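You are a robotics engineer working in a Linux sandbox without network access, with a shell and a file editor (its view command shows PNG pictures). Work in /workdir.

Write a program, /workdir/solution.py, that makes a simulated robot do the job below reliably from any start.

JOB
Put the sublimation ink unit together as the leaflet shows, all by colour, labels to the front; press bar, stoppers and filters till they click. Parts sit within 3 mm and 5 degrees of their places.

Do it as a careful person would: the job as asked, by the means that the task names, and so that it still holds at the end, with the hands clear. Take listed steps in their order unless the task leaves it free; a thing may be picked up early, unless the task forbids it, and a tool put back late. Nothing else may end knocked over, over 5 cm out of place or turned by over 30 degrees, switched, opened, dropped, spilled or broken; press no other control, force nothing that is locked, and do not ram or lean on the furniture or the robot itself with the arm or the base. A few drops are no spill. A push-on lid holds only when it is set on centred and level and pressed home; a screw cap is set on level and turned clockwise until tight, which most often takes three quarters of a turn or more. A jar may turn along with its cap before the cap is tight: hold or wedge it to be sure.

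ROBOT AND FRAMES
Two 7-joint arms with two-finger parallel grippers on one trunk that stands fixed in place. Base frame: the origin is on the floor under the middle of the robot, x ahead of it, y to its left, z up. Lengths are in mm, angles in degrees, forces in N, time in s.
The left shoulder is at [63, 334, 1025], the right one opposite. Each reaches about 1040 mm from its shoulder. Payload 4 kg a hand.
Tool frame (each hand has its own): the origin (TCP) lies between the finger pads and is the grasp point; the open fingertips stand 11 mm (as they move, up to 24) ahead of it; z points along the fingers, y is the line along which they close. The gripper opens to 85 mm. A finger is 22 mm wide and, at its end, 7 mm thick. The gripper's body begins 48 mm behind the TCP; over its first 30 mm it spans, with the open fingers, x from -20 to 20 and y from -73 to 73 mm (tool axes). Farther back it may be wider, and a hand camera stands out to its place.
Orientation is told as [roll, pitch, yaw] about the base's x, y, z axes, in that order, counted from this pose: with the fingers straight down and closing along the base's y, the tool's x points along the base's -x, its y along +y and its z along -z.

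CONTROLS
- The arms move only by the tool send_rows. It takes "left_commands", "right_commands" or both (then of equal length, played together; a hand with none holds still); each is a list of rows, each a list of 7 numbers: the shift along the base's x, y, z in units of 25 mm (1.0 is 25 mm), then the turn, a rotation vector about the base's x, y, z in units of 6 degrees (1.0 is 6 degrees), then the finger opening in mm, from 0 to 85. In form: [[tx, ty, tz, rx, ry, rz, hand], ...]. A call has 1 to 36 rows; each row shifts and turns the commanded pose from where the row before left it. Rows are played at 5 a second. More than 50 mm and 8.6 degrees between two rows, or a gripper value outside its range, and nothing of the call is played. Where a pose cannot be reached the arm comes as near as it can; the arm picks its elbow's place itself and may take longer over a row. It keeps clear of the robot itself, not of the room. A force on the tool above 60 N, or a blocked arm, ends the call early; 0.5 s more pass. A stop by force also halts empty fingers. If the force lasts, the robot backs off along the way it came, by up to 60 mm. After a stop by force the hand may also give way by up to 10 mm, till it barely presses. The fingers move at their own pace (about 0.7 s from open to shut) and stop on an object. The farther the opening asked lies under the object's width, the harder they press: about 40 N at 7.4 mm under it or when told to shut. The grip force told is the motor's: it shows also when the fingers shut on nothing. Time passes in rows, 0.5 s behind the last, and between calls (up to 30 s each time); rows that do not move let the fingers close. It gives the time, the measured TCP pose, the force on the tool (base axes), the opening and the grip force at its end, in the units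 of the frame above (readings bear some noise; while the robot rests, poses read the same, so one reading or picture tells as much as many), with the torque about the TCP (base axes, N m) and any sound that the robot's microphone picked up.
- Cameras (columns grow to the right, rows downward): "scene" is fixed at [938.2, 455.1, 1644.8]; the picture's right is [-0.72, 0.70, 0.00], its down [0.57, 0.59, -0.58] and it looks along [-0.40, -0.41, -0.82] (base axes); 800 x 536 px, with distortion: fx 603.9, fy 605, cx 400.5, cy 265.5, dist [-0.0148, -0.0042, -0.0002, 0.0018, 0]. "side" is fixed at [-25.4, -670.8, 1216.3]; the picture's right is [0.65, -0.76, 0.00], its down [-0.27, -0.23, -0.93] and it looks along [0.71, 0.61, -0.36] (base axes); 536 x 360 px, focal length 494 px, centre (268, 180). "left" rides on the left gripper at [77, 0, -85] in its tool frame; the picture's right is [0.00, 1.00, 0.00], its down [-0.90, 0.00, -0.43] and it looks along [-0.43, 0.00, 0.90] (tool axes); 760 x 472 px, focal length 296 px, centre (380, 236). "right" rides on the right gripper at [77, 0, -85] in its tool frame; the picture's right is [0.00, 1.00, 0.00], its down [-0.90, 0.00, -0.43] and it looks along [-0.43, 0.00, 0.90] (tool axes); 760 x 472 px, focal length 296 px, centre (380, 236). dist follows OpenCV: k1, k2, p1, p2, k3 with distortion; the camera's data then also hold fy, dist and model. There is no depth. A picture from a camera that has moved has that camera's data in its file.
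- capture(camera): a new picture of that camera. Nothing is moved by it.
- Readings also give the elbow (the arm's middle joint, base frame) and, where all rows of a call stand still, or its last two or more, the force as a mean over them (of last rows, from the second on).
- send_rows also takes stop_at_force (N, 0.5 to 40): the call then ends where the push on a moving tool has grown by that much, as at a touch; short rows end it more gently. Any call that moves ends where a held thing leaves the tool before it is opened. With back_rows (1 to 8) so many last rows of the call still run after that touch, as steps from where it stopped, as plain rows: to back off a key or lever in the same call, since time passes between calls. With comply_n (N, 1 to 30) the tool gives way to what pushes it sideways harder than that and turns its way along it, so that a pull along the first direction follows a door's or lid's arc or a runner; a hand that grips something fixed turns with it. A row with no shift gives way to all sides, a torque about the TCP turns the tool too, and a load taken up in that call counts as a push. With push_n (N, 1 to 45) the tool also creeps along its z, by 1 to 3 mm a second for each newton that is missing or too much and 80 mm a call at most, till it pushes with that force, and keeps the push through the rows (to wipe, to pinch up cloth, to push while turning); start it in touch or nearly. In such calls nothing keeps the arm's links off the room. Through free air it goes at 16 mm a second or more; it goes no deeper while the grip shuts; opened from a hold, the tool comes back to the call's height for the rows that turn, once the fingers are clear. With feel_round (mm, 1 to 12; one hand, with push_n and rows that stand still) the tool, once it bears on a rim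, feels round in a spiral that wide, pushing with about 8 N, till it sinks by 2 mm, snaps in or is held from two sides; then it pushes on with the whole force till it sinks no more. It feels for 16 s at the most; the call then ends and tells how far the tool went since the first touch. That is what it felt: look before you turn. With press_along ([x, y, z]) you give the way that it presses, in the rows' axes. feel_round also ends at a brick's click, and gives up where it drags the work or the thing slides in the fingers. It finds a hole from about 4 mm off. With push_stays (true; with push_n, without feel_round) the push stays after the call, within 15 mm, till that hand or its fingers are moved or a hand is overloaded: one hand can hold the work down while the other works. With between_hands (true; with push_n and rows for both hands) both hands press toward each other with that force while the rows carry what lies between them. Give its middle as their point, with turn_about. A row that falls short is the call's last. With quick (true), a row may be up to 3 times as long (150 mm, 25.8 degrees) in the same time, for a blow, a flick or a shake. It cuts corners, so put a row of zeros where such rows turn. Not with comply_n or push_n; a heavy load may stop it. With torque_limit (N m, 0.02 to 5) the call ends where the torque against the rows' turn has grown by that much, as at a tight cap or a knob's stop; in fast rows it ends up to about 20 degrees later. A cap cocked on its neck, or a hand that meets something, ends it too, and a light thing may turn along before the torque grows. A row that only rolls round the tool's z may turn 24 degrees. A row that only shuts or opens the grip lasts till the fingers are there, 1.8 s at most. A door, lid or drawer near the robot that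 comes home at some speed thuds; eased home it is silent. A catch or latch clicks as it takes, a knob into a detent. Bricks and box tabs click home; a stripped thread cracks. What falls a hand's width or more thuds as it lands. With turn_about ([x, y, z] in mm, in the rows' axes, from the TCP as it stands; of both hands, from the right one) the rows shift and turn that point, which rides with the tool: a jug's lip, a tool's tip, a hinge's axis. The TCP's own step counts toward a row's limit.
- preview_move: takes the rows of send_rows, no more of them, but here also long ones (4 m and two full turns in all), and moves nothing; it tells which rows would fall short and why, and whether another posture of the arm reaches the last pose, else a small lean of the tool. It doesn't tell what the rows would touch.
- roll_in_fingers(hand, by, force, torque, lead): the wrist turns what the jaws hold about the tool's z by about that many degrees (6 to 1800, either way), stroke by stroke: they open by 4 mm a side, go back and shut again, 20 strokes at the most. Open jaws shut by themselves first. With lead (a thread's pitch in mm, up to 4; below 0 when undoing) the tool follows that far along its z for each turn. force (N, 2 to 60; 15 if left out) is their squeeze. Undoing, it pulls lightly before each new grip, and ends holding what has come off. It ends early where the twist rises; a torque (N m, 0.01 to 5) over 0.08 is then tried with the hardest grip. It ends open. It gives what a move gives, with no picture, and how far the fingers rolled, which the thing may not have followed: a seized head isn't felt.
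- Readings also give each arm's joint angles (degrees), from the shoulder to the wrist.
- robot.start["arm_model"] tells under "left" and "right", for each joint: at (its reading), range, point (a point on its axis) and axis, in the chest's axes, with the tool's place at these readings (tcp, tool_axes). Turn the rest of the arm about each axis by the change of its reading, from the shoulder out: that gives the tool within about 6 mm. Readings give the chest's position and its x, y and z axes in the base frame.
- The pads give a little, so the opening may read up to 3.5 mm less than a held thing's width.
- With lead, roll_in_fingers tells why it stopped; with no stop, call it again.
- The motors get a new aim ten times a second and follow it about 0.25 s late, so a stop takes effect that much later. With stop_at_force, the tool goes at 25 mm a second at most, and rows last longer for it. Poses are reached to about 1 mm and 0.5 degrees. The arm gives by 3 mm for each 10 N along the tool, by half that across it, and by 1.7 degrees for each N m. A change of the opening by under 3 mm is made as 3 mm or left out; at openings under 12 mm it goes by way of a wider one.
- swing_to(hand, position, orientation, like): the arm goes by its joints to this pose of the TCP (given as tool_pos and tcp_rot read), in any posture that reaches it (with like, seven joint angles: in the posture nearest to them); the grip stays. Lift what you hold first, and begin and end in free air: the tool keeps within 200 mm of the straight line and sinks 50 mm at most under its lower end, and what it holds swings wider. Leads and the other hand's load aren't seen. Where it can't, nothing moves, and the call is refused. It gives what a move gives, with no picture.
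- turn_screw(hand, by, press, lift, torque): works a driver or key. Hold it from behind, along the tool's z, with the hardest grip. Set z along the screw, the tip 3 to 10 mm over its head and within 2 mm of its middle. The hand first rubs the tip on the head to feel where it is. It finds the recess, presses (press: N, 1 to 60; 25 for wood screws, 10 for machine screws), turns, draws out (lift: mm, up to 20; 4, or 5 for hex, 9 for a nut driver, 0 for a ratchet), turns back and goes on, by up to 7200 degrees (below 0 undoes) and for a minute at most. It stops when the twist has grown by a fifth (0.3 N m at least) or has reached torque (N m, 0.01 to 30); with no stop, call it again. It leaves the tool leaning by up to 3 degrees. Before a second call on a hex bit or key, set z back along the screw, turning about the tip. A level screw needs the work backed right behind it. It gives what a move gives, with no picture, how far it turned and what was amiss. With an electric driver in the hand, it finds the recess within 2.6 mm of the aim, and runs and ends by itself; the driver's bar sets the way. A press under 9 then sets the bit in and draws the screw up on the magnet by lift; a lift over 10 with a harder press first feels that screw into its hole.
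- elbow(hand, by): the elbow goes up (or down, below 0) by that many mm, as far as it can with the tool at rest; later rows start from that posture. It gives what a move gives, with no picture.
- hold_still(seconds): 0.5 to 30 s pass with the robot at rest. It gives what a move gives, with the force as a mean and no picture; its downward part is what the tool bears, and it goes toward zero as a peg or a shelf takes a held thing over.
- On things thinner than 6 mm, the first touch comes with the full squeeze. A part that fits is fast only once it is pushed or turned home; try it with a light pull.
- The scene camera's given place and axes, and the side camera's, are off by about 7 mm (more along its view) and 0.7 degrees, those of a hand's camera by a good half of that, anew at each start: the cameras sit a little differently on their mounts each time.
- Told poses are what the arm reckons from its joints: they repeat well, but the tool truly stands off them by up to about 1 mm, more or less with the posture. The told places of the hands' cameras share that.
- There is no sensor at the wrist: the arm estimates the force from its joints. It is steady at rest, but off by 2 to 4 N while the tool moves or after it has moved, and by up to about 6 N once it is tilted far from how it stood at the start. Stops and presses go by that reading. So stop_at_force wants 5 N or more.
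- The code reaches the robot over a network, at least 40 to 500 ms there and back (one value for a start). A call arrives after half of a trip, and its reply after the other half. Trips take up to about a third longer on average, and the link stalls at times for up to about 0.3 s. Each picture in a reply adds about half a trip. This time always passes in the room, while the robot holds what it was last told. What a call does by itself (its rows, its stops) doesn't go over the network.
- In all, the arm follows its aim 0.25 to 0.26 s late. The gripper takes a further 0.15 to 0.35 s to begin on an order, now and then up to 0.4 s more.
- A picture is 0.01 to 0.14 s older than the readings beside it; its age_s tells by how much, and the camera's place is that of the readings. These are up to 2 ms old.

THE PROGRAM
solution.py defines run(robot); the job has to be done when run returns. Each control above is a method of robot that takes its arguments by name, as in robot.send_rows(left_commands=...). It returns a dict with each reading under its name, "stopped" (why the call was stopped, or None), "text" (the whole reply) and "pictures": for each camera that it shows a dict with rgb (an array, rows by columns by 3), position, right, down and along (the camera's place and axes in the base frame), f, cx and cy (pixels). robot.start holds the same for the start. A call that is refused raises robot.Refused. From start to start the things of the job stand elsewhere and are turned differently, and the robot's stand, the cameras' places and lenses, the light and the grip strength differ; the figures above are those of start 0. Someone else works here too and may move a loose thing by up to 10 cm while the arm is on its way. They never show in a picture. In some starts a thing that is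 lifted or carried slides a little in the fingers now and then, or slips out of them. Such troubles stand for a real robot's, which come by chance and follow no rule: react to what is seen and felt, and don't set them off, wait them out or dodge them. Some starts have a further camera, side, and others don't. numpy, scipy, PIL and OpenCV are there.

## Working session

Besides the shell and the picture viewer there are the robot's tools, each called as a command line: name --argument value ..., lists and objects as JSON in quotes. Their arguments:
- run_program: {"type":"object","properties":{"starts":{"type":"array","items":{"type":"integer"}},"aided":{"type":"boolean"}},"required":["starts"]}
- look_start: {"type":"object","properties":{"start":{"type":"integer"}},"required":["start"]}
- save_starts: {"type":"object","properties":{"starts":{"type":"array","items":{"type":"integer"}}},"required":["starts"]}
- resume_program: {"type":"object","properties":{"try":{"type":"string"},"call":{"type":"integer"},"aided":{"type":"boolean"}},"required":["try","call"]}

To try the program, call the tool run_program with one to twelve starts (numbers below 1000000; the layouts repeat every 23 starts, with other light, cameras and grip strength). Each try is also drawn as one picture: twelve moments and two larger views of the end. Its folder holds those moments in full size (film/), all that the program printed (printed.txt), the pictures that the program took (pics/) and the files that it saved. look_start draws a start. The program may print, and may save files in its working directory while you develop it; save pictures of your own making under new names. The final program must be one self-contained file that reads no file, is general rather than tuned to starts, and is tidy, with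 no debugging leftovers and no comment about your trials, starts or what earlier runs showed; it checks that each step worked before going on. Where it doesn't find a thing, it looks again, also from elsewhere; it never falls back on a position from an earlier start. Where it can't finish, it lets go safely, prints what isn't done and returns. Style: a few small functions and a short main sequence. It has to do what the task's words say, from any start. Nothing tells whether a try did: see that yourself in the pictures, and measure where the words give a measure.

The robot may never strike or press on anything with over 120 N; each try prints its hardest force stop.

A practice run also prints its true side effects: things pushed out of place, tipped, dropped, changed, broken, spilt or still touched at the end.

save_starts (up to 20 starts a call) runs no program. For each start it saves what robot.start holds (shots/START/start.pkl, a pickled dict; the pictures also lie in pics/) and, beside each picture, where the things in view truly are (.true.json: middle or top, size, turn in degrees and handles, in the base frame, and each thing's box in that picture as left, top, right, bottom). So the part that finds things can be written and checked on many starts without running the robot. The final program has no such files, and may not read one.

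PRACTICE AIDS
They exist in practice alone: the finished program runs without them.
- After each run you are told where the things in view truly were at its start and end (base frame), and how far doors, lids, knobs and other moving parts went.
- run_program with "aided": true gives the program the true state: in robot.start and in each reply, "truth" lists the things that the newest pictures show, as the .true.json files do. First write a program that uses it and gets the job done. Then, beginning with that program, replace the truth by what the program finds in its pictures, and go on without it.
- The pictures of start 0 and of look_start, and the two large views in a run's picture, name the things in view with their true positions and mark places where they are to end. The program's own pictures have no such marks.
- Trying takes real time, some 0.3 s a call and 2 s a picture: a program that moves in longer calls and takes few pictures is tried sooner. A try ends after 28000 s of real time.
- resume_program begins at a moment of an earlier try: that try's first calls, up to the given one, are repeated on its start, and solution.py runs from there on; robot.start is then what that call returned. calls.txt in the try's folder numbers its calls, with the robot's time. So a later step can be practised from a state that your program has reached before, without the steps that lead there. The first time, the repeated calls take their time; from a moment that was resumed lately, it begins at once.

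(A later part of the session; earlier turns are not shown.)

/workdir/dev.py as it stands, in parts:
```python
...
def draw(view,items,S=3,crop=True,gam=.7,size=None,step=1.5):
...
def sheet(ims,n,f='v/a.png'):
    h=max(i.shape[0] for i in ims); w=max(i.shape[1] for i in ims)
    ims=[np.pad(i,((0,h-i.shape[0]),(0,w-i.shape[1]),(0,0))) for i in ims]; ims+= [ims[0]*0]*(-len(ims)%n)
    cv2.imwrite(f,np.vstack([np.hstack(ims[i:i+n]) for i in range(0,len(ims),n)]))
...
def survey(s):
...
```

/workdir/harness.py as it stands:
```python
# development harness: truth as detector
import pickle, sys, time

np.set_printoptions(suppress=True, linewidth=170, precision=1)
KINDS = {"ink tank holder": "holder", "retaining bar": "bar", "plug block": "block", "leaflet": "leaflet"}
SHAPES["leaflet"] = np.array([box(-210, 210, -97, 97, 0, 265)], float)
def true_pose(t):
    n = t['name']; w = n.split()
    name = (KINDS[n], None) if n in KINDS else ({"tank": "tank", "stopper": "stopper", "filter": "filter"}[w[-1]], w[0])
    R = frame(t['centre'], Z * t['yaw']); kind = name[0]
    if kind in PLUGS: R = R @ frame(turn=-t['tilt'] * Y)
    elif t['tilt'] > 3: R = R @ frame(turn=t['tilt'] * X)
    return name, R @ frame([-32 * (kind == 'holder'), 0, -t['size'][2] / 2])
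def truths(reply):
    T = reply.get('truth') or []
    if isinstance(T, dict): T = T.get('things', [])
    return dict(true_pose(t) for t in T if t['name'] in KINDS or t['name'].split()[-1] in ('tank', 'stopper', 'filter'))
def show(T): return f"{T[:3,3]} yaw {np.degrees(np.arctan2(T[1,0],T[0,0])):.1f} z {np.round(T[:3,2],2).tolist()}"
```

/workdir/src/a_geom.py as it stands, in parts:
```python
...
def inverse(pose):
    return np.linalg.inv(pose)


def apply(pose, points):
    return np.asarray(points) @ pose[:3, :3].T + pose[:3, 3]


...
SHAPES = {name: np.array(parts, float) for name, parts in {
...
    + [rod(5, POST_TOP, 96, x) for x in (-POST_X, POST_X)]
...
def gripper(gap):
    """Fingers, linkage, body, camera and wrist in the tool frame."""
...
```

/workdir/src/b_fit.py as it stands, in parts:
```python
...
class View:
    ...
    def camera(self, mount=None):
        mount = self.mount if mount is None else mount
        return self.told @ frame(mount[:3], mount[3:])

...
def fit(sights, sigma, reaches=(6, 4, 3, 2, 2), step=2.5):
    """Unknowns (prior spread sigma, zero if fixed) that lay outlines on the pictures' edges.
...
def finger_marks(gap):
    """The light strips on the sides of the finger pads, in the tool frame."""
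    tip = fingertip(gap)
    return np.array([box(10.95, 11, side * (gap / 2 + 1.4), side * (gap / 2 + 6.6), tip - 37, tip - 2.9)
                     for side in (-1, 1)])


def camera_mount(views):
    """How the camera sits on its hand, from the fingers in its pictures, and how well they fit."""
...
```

View /workdir/v/a.png

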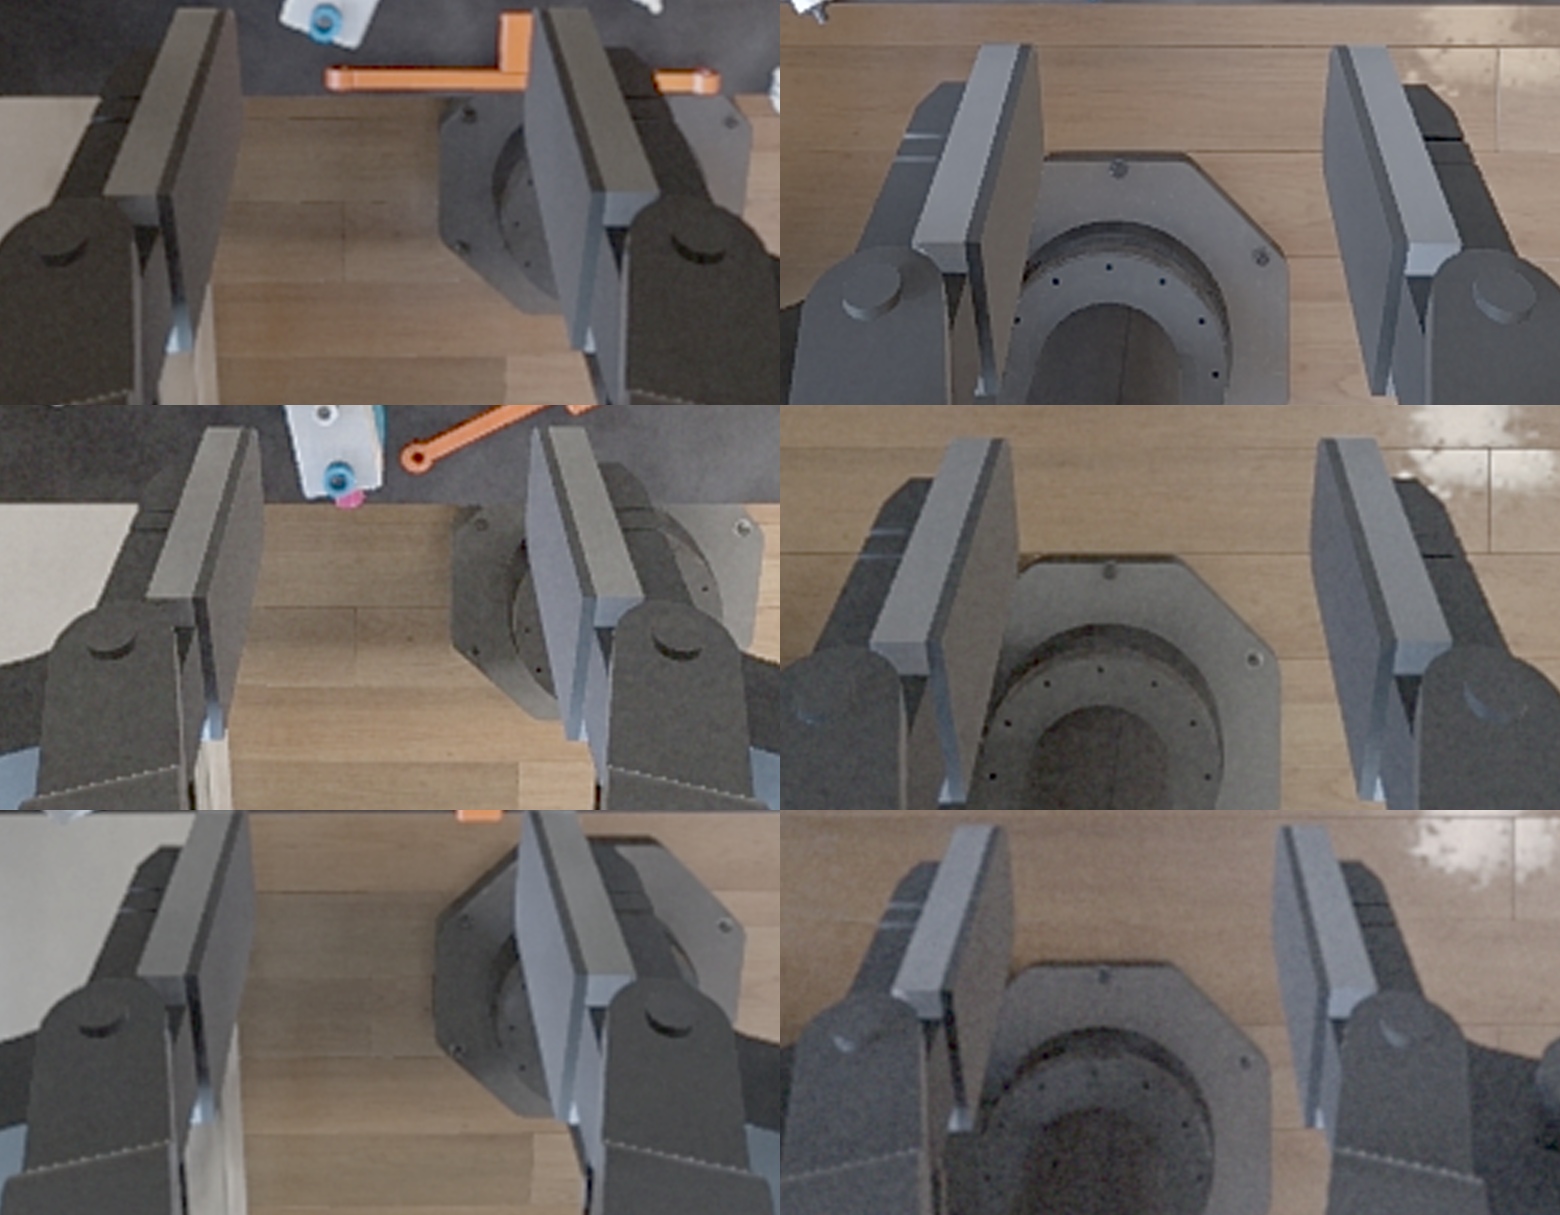

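```bash
cd /workdir; cat > t9.py <<'E'
from dev import *
ims=[]
for s in range(23,29):
    V,T=survey(s)
    for side in ('left','right'):
        W=[v for v in V if v.side==side]; m0=W[0].mount
        names=[n for n in T if n[0] in('holder','block','tank')]
        sights=[(v,SHAPES[n[0]],lambda c,v=v,n=n: inverse(v.camera(c))@T[n],[(gripper(v.gap),inverse(v.camera())@v.tool)]) for v in W for n in names]
        m,sh,_=fit(sights,[3,3,3,.5,.5,.5],(8,5,3,2,2),4)
        def at(m,p): # apparent position error of a tool-frame point
            P=W[0].tool; return apply(inverse(P)@W[0].camera(m)@inverse(W[0].told)@P,p)-p
        p=np.array([0,0,30.]); m2,s2=camera_mount(W)
        print(s,side,'scene',m,'%.2f'%sh,'fingers',m0,'%.2f'%W[0].share,'diff@tip',at(m0,p)-at(m,p),'all views',at(m2,p)-at(m,p))
        if s<26: v=W[1]; im=draw(v,[(finger_marks(v.gap),v.tool)],S=3,gam=.5); ims.append(im[3*265:3*400,3*250:3*510])
sheet(ims,2)
E
python t9.py
```

```text
23 left scene [0.6 2.5 3.9 0.1 0.2 0. ] 0.60 fingers [ 2.2  3.9  1.4 -0.1 -0.2  0.6] 0.63 diff@tip [-0.7  0.4 -3.2] all views [-0.3  0.4 -4.1]
23 right scene [-0.7 -1.5  6.3 -0.  -0.3 -0.1] 0.67 fingers [-0.  -1.3  5.4  0.1 -0.5  0.4] 0.52 diff@tip [ 0.4  0.1 -0.7] all views [-0.9 -0.7  0.1]
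24 left scene [ 0.5 -1.1 -0.3 -0.2  0.2  0.5] 0.66 fingers [ 2.3 -0.4  0.4 -0.2 -0.2  1.1] 0.49 diff@tip [-0.9  0.7  0.4] all views [-1.1  0.5  0.6]
24 right scene [ 0.7  0.3 -0.6 -0.5  0.4 -0.2] 0.69 fingers [ 0.9  1.2  1.4 -0.3  0.4 -0.4] 0.82 diff@tip [-1.3  0.3  1.7] all views [-1.3  0.2  1.7]
25 left scene [-0.  -0.9 -5.2  0.1 -0.5  0.1] 0.69 fingers [ 1.1 -0.6 -6.6  0.3 -0.4  0.3] 0.58 diff@tip [ 0.7  1.2 -1.1] all views [-0.6  0.4  0.3]
25 right scene [-1.2 -1.8  8.7 -0.1 -0.  -0.1] 0.72 fingers [-0.   3.3  2.   0.1 -0.1  0.5] 0.50 diff@tip [-1.3  0.7 -7.9] all views [-1.2  0.7 -8.5]
26 left scene [ 0.5  2.6 -3.1 -0.1  0.3 -0.1] 0.58 fingers [ 0.4  2.7 -2.7  0.2  0.1  0.1] 0.82 diff@tip [ 0.3 -0.6  0.7] all views [ 0.2 -0.6  0.9]
26 right scene [ 3.5  1.5 -5.9 -0.1  0.4 -0. ] 0.64 fingers [ 3.2  0.8 -5.6 -0.1  0.5 -0.5] 0.67 diff@tip [0.4 0.  0.5] all views [0.5 0.  0.2]
27 left scene [ 5.4  0.5 -2.5  0.2 -0.3  0.1] 0.60 fingers [ 4.8  1.3 -1.4  0.6 -0.2  0.1] 0.70 diff@tip [-0.3 -0.3  1.2] all views [-0.4 -0.2  1.3]
27 right scene [-1.1  2.3  0.7  0.1  0.2  0.2] 0.63 fingers [-2.2  3.1  2.5  0.1  0.2  0. ] 0.62 diff@tip [-1.5 -1.1  1.2] all views [-1.5 -0.9  1.3]
28 left scene [ 0.   2.  -9.6  0.3 -0.4  0.2] 0.65 fingers [ 0.1 -1.6 -3.6  0.2 -0.2 -0. ] 0.47 diff@tip [0.5 0.7 6.9] all views [-0.7  0.   6.4]
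28 right scene [-1.3  2.9  2.9 -0.   0.  -0.6] 0.69 fingers [-1.3  3.2  4.5  0.1  0.1 -0.5] 0.74 diff@tip [-0.6  0.1  1.5] all views [-0.5  0.2  1.3]
```

View /workdir/v/a.png

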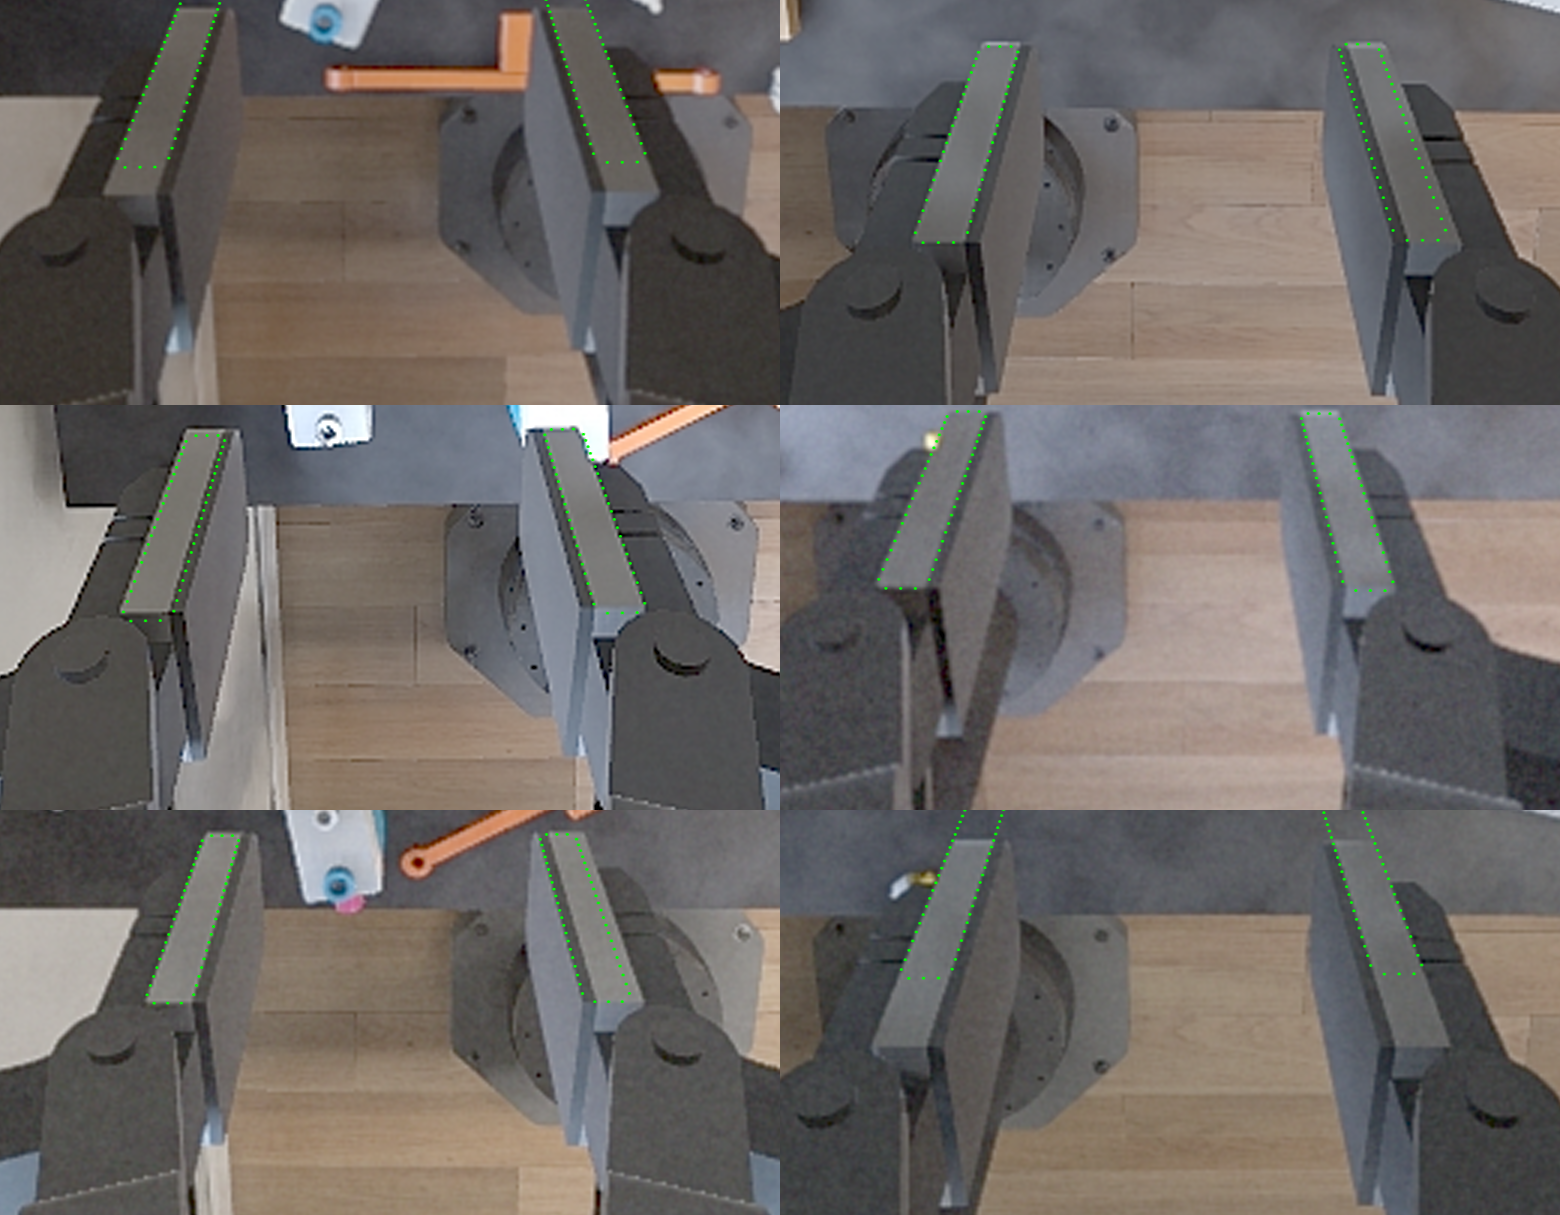

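```bash
cd /workdir && ls && wc -l src/*.py *.py && cat src/a_geom.py
```

```text
base.py
cal1.py
crop.py
dev.py
dims.py
dims2.py
exp.py
exp2.py
exp3.py
fing.py
harness.py
m5.pkl
mk.sh
off.py
pics
rect.py
runs
shots
solution.py
src
start0
t1.py
t2.py
t3.py
t4.py
t5.py
t6.py
t7.py
t8.py
t9.py
tab.py
v
  171 src/a_geom.py
  124 src/b_fit.py
   24 src/c_bench.py
   64 src/d_plan.py
   96 src/e_hand.py
   65 src/f_move.py
   34 base.py
   31 cal1.py
    4 crop.py
   41 dev.py
   31 dims.py
   14 dims2.py
   85 exp.py
   16 exp2.py
   16 exp3.py
   13 fing.py
   18 harness.py
   51 off.py
   12 rect.py
  578 solution.py
   10 t1.py
    8 t2.py
   15 t3.py
   11 t4.py
    8 t5.py
   14 t6.py
   15 t7.py
   17 t8.py
   15 t9.py
    8 tab.py
 1609 total
"""Assemble the sublimation ink unit: tanks, retaining bar, fill stoppers, air filters.

Poses are 4 x 4 matrices (mm). Every thing is a set of boxes and upright cylinders in its own
frame; these shapes serve to find it, to measure its pose and to keep the hands clear of it.
"""
import functools
import itertools
import warnings

import cv2
import numpy as np
from scipy.spatial.transform import Rotation

warnings.filterwarnings("ignore", "Gimbal lock")
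X, Y, Z = np.eye(3)


# ---------------------------------------------------------------- poses

def frame(point=(0, 0, 0), turn=(0, 0, 0)):
    """Pose from a point and a rotation vector in degrees."""
    pose = np.eye(4)
    pose[:3, :3] = cv2.Rodrigues(np.radians(np.asarray(turn, float)))[0]
    pose[:3, 3] = point
    return pose


def inverse(pose):
    return np.linalg.inv(pose)


def apply(pose, points):
    return np.asarray(points) @ pose[:3, :3].T + pose[:3, 3]


def nudged(pose, shift=(0, 0, 0), turn=(0, 0, 0)):
    """The pose shifted, and turned about its own origin, along the outer axes."""
    result = frame(turn=turn) @ pose
    result[:3, 3] = pose[:3, 3] + shift
    return result


def turn_between(start, end):
    return Rotation.from_matrix(end[:3, :3] @ start[:3, :3].T).as_rotvec(degrees=True)


def distance(one, other):
    return np.linalg.norm(one[:3, 3] - other[:3, 3])


# ---------------------------------------------------------------- shapes

def box(x0, x1, y0, y1, z0, z1):
    low, high = np.array([x0, y0, z0]), np.array([x1, y1, z1])
    return [0, *(low + high) / 2, *abs(high - low) / 2]


def rod(diameter, z0, z1, x=0, y=0):
    return [1, x, y, (z0 + z1) / 2, diameter / 2, diameter / 2, (z1 - z0) / 2]


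TABLE = 760
COLOURS = ("cyan", "magenta", "yellow", "black")
POCKET_X = dict(zip(COLOURS, (-63, -21, 21, 63)))
FLOOR, RIM, TANK_TOP, PORT_TOP, PORT_Y, POST_X, POST_TOP, STEM = 7, 39, 80, 88, 16, 93, 87, 7

SHAPES = {name: np.array(parts, float) for name, parts in {
    "holder": [box(-85, 85, y * 25.7, y * 29.8, 4, RIM) for y in (-1, 1)]
    + [box(x - 3.3, x + 3.3, -25.7, 25.7, 4, RIM) for x in (-42, 0, 42)]
    + [box(x * 80.7, x * 85, -25.7, 25.7, 4, RIM) for x in (-1, 1)]
    + [rod(10, 4, POST_TOP, x) for x in (-POST_X, POST_X)]
    + [rod(5, POST_TOP, 96, x) for x in (-POST_X, POST_X)]
    + [box(-102.5, 167, -36.5, 36.5, 0, 4), box(107.5, 160, -26, 19.5, 4, 40.5)],
    "tank": [box(-16.8, 16.8, -24.8, 24.8, 0, 55.5), box(-17, 17, -25, 25, 55.5, TANK_TOP),
             rod(13, TANK_TOP, PORT_TOP, 0, -PORT_Y), rod(11, TANK_TOP, PORT_TOP, 0, PORT_Y),
             rod(8, PORT_TOP + .15, PORT_TOP + .2, 0, -PORT_Y), rod(5.2, PORT_TOP + .15, PORT_TOP + .2, 0, PORT_Y)],
    "bar": [box(-87, 87, -4.5, 4.5, 0, 8), box(-10, 10, -3, 3, 8, 38)]
    + [rod(15.3, 0, 8, x) for x in (-POST_X, POST_X)] + [rod(6.2, 8.15, 8.2, x) for x in (-POST_X, POST_X)],
    "stopper": [rod(7.6, .5, STEM), rod(14, STEM, 19.8)],
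    "filter": [rod(5, .3, STEM), rod(10.2, STEM, 12), rod(17, 12, 21), rod(13, 21, 23.5), rod(5.2, 23.5, 30)],
    "block": [box(-80, 80, -36, 36, 0, 12)],
}.items()}
FITTINGS = np.array([box(58, 102, -24, 24, -118, -76), box(30, 85, -20, 20, -145, -115),
                     box(35, 78, -46, 46, -186, -150), box(-54, -26, -22, 22, -134, -86)])
PLUGS = ("stopper", "filter")

# Faces to pinch: closing axis, width, from and to what height the face runs, and trial places for
# the pad (height of its lowest corner, how far its leading corner passes the thing's axis).
GRIP_FACES = {
    "tank": [(Y, 50, 40, 80, (54, 64), (11,)), (X, 34, 40, 80, (54, 64), (0, 11))],
    "bar": [(X, 20, 9, 38, (11, 19), (3.5, 7, 11)), (Y, 6, 9, 38, (11, 19), (11,))],
    "stopper": [(X, 14, STEM, 20, (8.5, 12.5), (5.8, 9, 13, 17))],
    "filter": [(X, 17, 12, 21, (7, 12.5), (7.2, 11, 15, 19))],
}


def fingertip(gap):
    """How far the fingertips stand ahead of the TCP at this opening."""
    return np.sqrt(57.5 ** 2 - (gap / 2 - 5.6) ** 2) - 33


def gripper(gap):
    """Fingers, linkage, body, camera and wrist in the tool frame."""
    tip, half = fingertip(gap), gap / 2
    parts = [box(-20, 20, -30, 30, -78, -48), rod(80, -150, -78), rod(88, -350, -142)]
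    for side in (-1, 1):
        parts += [box(-11, 11, side * half, side * (half + 7), tip - 37.5, tip),
                  box(-8, 8, side * (half + 7), side * (half + 13), tip - 40, tip - 14)]
        for share in np.linspace(0, 1, 5):
            y, z = (half + 7.5) * (1 - share) + 13 * share, (tip - 44) * (1 - share) - 77 * share
            parts.append(box(-19.5, 19.5, side * (y - 6.5), side * (y + 6.5), z - 6, z + 6))
            y, z = (half + 25) * (1 - share) + (50 + gap / 7) * share, (tip - 50) * (1 - share) - (62 + gap / 4) * share
            parts.append(box(-14, 14, side * (y - 14), side * (y + 7), z - 7, z + 7))
    return np.array(parts, float)


def outside(shape, points):
    """Distance of each point (rows) from each solid (columns); below zero inside."""
    offset = abs(points[:, None] - shape[:, 1:4])
    round_ = shape[:, 0] == 1
    offset[:, round_, 0] = np.hypot(offset[:, round_, 0], offset[:, round_, 1])
    offset[:, round_, 1] = -1e3
    excess = offset - shape[:, 4:]
    return np.linalg.norm(np.maximum(excess, 0), axis=2) + np.minimum(excess.max(2), 0)


def hidden(shape, points, eye, grow=0.0):
    """Which points the shape hides from the eye."""
    start, ray = (eye - shape[:, 1:4])[None], (points - eye)[:, None] + 1e-9
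    half = np.maximum(shape[:, 4:] + grow, 1e-6)
    near, far = (-half * np.sign(ray) - start) / ray, (half * np.sign(ray) - start) / ray
    a, b = (ray[..., :2] ** 2).sum(2), (ray[..., :2] * start[..., :2]).sum(2)
    root = b * b - a * ((start[..., :2] ** 2).sum(2) - half[:, 0] ** 2)
    round_, width = shape[:, 0] == 1, np.sqrt(np.maximum(root, 0))
    near, far = near.max(2), far.min(2)
    near = np.where(round_, np.maximum(near, (-b - width) / a), near)
    far = np.where(round_, np.minimum(far, (-b + width) / a), far)
    return ((near < far) & (near < 1) & (far > 0)).any(1)


def outline(shape, eye, step):
    """Points on the edges and contours that the eye sees, with their directions."""
    points, tangents, owners = [], [], []
    for index, (round_, *rest) in enumerate(shape):
        centre, half, lines = np.array(rest[:3]), np.array(rest[3:]), []
        if round_:
            angles = np.linspace(0, 2 * np.pi, max(12, int(7 * half[0] / step)), endpoint=False)
            ring = np.c_[np.cos(angles), np.sin(angles), 0 * angles]
            for end in ((-1, 1) if half[2] > .1 else (1,)):
                points.append(centre + ring * half[0] + Z * end * half[2])
                tangents.append(np.cross(Z, ring))
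            away = eye - centre
            spread = np.arccos(min(1, half[0] / max(np.hypot(*away[:2]), 1e-6)))
            for angle in np.arctan2(away[1], away[0]) + np.array([-spread, spread]):
                lines.append((half[0] * np.array([np.cos(angle), np.sin(angle), 0]), 2))
        else:
            for axis, one, other in itertools.product(range(3), (-1, 1), (-1, 1)):
                lines.append((np.roll([0, one, other], axis) * half, axis))
        for offset, axis in lines:
            count = int(2 * half[axis] / step)
            along = np.tile(np.eye(3)[axis], (count, 1))
            points.append(centre + offset + along * (np.arange(count)[:, None] - (count - 1) / 2) * step)
            tangents.append(along)
        owners += [index] * (sum(map(len, points)) - len(owners))
    points, tangents = np.vstack(points), np.vstack(tangents)
    gaps = outside(shape, points)
    gaps[np.arange(len(points)), owners] = 1
    keep = (gaps.min(1) > .1) & ~hidden(shape, points, eye, -.05)
    return points[keep], tangents[keep]
```

```bash
cd /workdir && cat src/b_fit.py src/c_bench.py src/d_plan.py
```

```text
# ---------------------------------------------------------------- measuring in pictures

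GLARE = .3  # pixels by which bright areas may seem to spread into dark ones


class View:
    """One picture of a hand camera."""

    def __init__(self, picture, tool, gap, mount):
        self.rgb = picture["rgb"].astype(np.float32)
        self.smooth = cv2.GaussianBlur(self.rgb, (0, 0), .6)
        self.focal = picture["f"]
        self.centre = np.array([picture["cx"], picture["cy"]]) - .5
        self.told = np.eye(4)
        self.told[:3] = np.array([picture[key] for key in ("right", "down", "along", "position")]).T
        self.tool, self.gap, self.mount = tool, gap, mount

    def camera(self, mount=None):
        mount = self.mount if mount is None else mount
        return self.told @ frame(mount[:3], mount[3:])

    def pixels(self, points):
        """Pixels of points given in the camera's frame."""
        return points[..., :2] / np.maximum(points[..., 2:], 1) * self.focal + self.centre

    def shows(self, pixels, border):
        return ((pixels > border) & (pixels < np.array(self.rgb.shape[1::-1]) - 1 - border)).all(-1)


def sample(image, pixels):
    return cv2.remap(image, pixels.astype(np.float32), None, cv2.INTER_LINEAR, borderMode=cv2.BORDER_REPLICATE)


def edges_near(view, pixels, normals, reach):
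    """For each outline point: the way along its normal to the nearest clear edge, that edge's
    contrast, and whether it rises or falls in brightness."""
    steps = np.arange(-reach - 1, reach + 1.1, .5)
    line = pixels[:, None] + steps[:, None] * normals[:, None]
    along = normals[:, None, ::-1] * [1, -1]
    profile = sum(sample(view.smooth, line + along * side) for side in (-1, 0, 1)) / 3
    change = profile[:, 2:] - profile[:, :-2]
    slope = np.linalg.norm(change, axis=2) / np.sqrt(3)
    before, here, after = slope[:, :-2], slope[:, 1:-1], slope[:, 2:]
    peak = (here >= before) & (here > after)
    contrast = peak * here * 8 / np.sqrt(profile[:, 2:-2].mean(2) + 8)
    best = np.arange(len(pixels)), (np.sqrt(contrast) * np.exp(-(steps[2:-2] / reach) ** 2)).argmax(1)
    bend = np.minimum(before[best] - 2 * here[best] + after[best], -1e-6)
    offset = steps[2:-2][best[1]] + .25 * (before[best] - after[best]) / bend * peak[best]
    return offset, contrast[best], np.tanh(change[:, 1:-1][best].mean(1) / 15)


def fit(sights, sigma, reaches=(6, 4, 3, 2, 2), step=2.5):
    """Unknowns (prior spread sigma, zero if fixed) that lay outlines on the pictures' edges.

    A sight is (view, shape, place, blockers): place(unknowns) is the shape's pose in the camera's
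    frame, and blockers are the (shape, pose in the camera's frame) that may hide it.
    Also returns the share of the outline that lies on an edge, and that edge's mean contrast.
    """
    sigma = np.array(sigma, float)
    free = np.diag(sigma)[sigma > 0]
    state, share, contrast = np.zeros(len(free)), 0, 0
    for reach in reaches:
        rows = []
        for view, shape, place, blockers in sights:
            pose = place(state @ free)
            points, tangents = outline(shape, inverse(pose)[:3, 3], step)
            seen = apply(pose, points)
            pixels = view.pixels(seen)
            along = view.pixels(apply(pose, points + tangents * .1)) - pixels
            length = np.linalg.norm(along, axis=1)
            keep = view.shows(pixels, 4) & (length * seen[:, 2] > .025 * view.focal)
            for other, at in blockers:
                back = inverse(at)
                keep[keep] = ~hidden(other, apply(back, seen[keep] * .99), back[:3, 3], .5)
            if keep.any():
                points, pixels = points[keep], pixels[keep]
                normals = (along[keep] / length[keep, None])[:, ::-1] * [1, -1]
                moved = [view.pixels(apply(place(state @ free + .01 * way), points)) - pixels for way in free]
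                rows.append(np.c_[(*edges_near(view, pixels, normals, reach), 100 * (moved * normals).sum(2).T)])
        if not rows:
            break
        rows = np.vstack(rows)
        offset, strength, slopes = rows[:, 0], rows[:, 1], np.c_[rows[:, 3:], rows[:, 2] * GLARE]
        trust, change = strength ** 2 / (strength ** 2 + 36), np.zeros(len(free) + 1)
        for _ in range(5):
            weighted = slopes.T * trust / (1 + ((offset - slopes @ change) / (.25 * reach)) ** 2)
            change = np.linalg.solve(weighted @ slopes + np.eye(len(change)), weighted @ offset - [*state, 0])
        state += change[:-1]
        hit = abs(offset - slopes @ change) < .8
        share, contrast = (hit * trust).mean(), (hit * strength).mean()
    return state @ free, share, contrast


def measure(shape, pose, views, sigma, others=(), **options):
    """The pose refined in these views; others are the (shape, pose) that may stand in the way."""
    def sight(view):
        back = inverse(view.camera())
        blockers = [(other, back @ at) for other, at in [(gripper(view.gap), view.tool), *others]]
        return view, shape, lambda change: back @ nudged(pose, change[:3], change[3:]), blockers

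    change, share, contrast = fit([sight(view) for view in views], sigma, **options)
    return nudged(pose, change[:3], change[3:]), share, contrast


def finger_marks(gap):
    """The light strips on the sides of the finger pads, in the tool frame."""
    tip = fingertip(gap)
    return np.array([box(10.95, 11, side * (gap / 2 + 1.4), side * (gap / 2 + 6.6), tip - 37, tip - 2.9)
                     for side in (-1, 1)])


def camera_mount(views):
    """How the camera sits on its hand, from the fingers in its pictures, and how well they fit."""
    def attempt(guess, reaches):
        sights = [(view, finger_marks(view.gap),
                   lambda change, view=view: inverse(view.camera(guess + change)) @ view.tool, []) for view in views]
        change, share, _ = fit(sights, [3, 3, 3, .25, .25, .25], reaches, step=1)
        return guess + change, share

    guesses = [np.array([x, y, 0, 0, 0, 0]) for x in (-5, -2.5, 0, 2.5, 5) for y in (-4, 0, 4)]
    best, _ = max((attempt(guess, (8, 5, 3)) for guess in guesses), key=lambda result: result[1])
    return attempt(best * [1, 1, 1, 0, 0, 0], (4, 3, 2, 2))


# ---------------------------------------------------------------- what stands on the table

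class Bench:
    def __init__(self):
        self.things = {}

    def solids(self, *without):
        return [(SHAPES[name[0]], pose) for name, pose in self.things.items() if name not in without]

    def room(self, tools, spheres, name=None, table=False):
        """How far balls in the tool frame stay from everything but the named thing."""
        gaps = clearance(tools, spheres, self.solids(name))
        return np.minimum(gaps, lowest(tools, spheres) - TABLE) if table else gaps

    def seat(self, name):
        """Where a part belongs."""
        kind, colour = name
        if kind == "bar":
            return self.things["holder", None] @ frame(Z * POST_TOP)
        if kind == "tank":
            return self.things["holder", None] @ frame([POCKET_X[colour], 0, FLOOR])
        return self.things["tank", colour] @ frame([0, PORT_Y if kind == "filter" else -PORT_Y, PORT_TOP - STEM])


# ---------------------------------------------------------------- clearance and grips

def balls(shape):
    """Balls (x, y, z, radius) that fill a shape, with the corners of its slabs as points."""
    found = []
    for round_, *rest in shape:
        centre, half = np.array(rest[:3]), np.array(rest[3:])
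        radius = max(half.min(), 2)
        spans = np.maximum(half - radius, 0) * ([0, 0, 1] if round_ else 1)
        lines = [np.linspace(-span, span, int(span / radius * 1.3 + .6) + 1) * (span > radius / 3.25) for span in spans]
        found += [[*centre + offset, half[0] if round_ and half[0] < 10 else radius] for offset in itertools.product(*lines)]
        if not round_ and half.max() > 15 and half[0] != 19.5:
            found += [[*centre + half * signs, 0] for signs in itertools.product((-1, 1), repeat=3)]
    return np.array(found)


@functools.cache
def hand_balls(opening):
    return balls(np.vstack([gripper(opening), FITTINGS]))


def clearance(poses, spheres, obstacles, most=25.0):
    """For each pose, how far the balls stay from the obstacles, a list of (shape, pose)."""
    centres = (poses[:, :3, :3] @ spheres[:, :3].T + poses[:, :3, 3:]).transpose(0, 2, 1).reshape(-1, 3)
    radii, gaps = np.tile(spheres[:, 3], len(poses)), np.full(len(centres), most)
    for shape, pose in obstacles:
        low, high = (shape[:, 1:4] - shape[:, 4:]).min(0), (shape[:, 1:4] + shape[:, 4:]).max(0)
        local = apply(inverse(pose), centres)
        near = np.flatnonzero(np.maximum(low - local, local - high).max(1) - radii < gaps)
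        for part in np.array_split(near, len(near) // 50000 + 1):
            gaps[part] = np.minimum(gaps[part], outside(shape, local[part]).min(1) - radii[part])
    return gaps.reshape(len(poses), len(spheres)).min(1)


def lowest(poses, spheres):
    return (poses[:, 2, :3] @ spheres[:, :3].T + poses[:, 2, 3:] - spheres[:, 3]).min(1)


def pinch(tip, ahead, closing, width):
    """Tool pose with the fingertips at tip, pointing ahead and closing along that axis."""
    tool = np.eye(4)
    tool[:3] = np.c_[np.cross(closing, ahead), closing, ahead, tip - ahead * fingertip(width)]
    return tool


@functools.cache
def grips(kind):
    """Ways to hold a thing, as (tool pose in its frame, its width there, cost)."""
    found = []
    for (closing, width, low, high, bottoms, depths), lean, way in itertools.product(
            GRIP_FACES[kind], (0, 20, 35, 50, 65, 80, 90), (1,) if kind in PLUGS else (1, -1)):
        across = np.cross(closing, Z) * way
        sine, cosine = np.sin(np.radians(lean)), np.cos(np.radians(lean))
        for bottom, depth in itertools.product(bottoms, depths):
            tip = Z * (bottom + 11 * sine) + across * (depth - 11 * cosine)
            tools = [pinch(tip, across * sine - Z * cosine, closing * side, width) for side in (-1, 1)]
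            axis = apply(inverse(tools[0]), np.outer(np.arange(low + .25, high, .5), Z))
            inset = np.minimum(11 - abs(axis[:, 0]), fingertip(width) - axis[:, 2])
            held = np.clip(inset / 3, 0, 1).sum() / 2
            if held > 4 and (lean or way > 0) and not (kind == "tank" and lean > 50):
                found += [(tool, width, 12 / min(held, 18) + lean / 60 * (kind == "tank")) for tool in tools]
    return found
```

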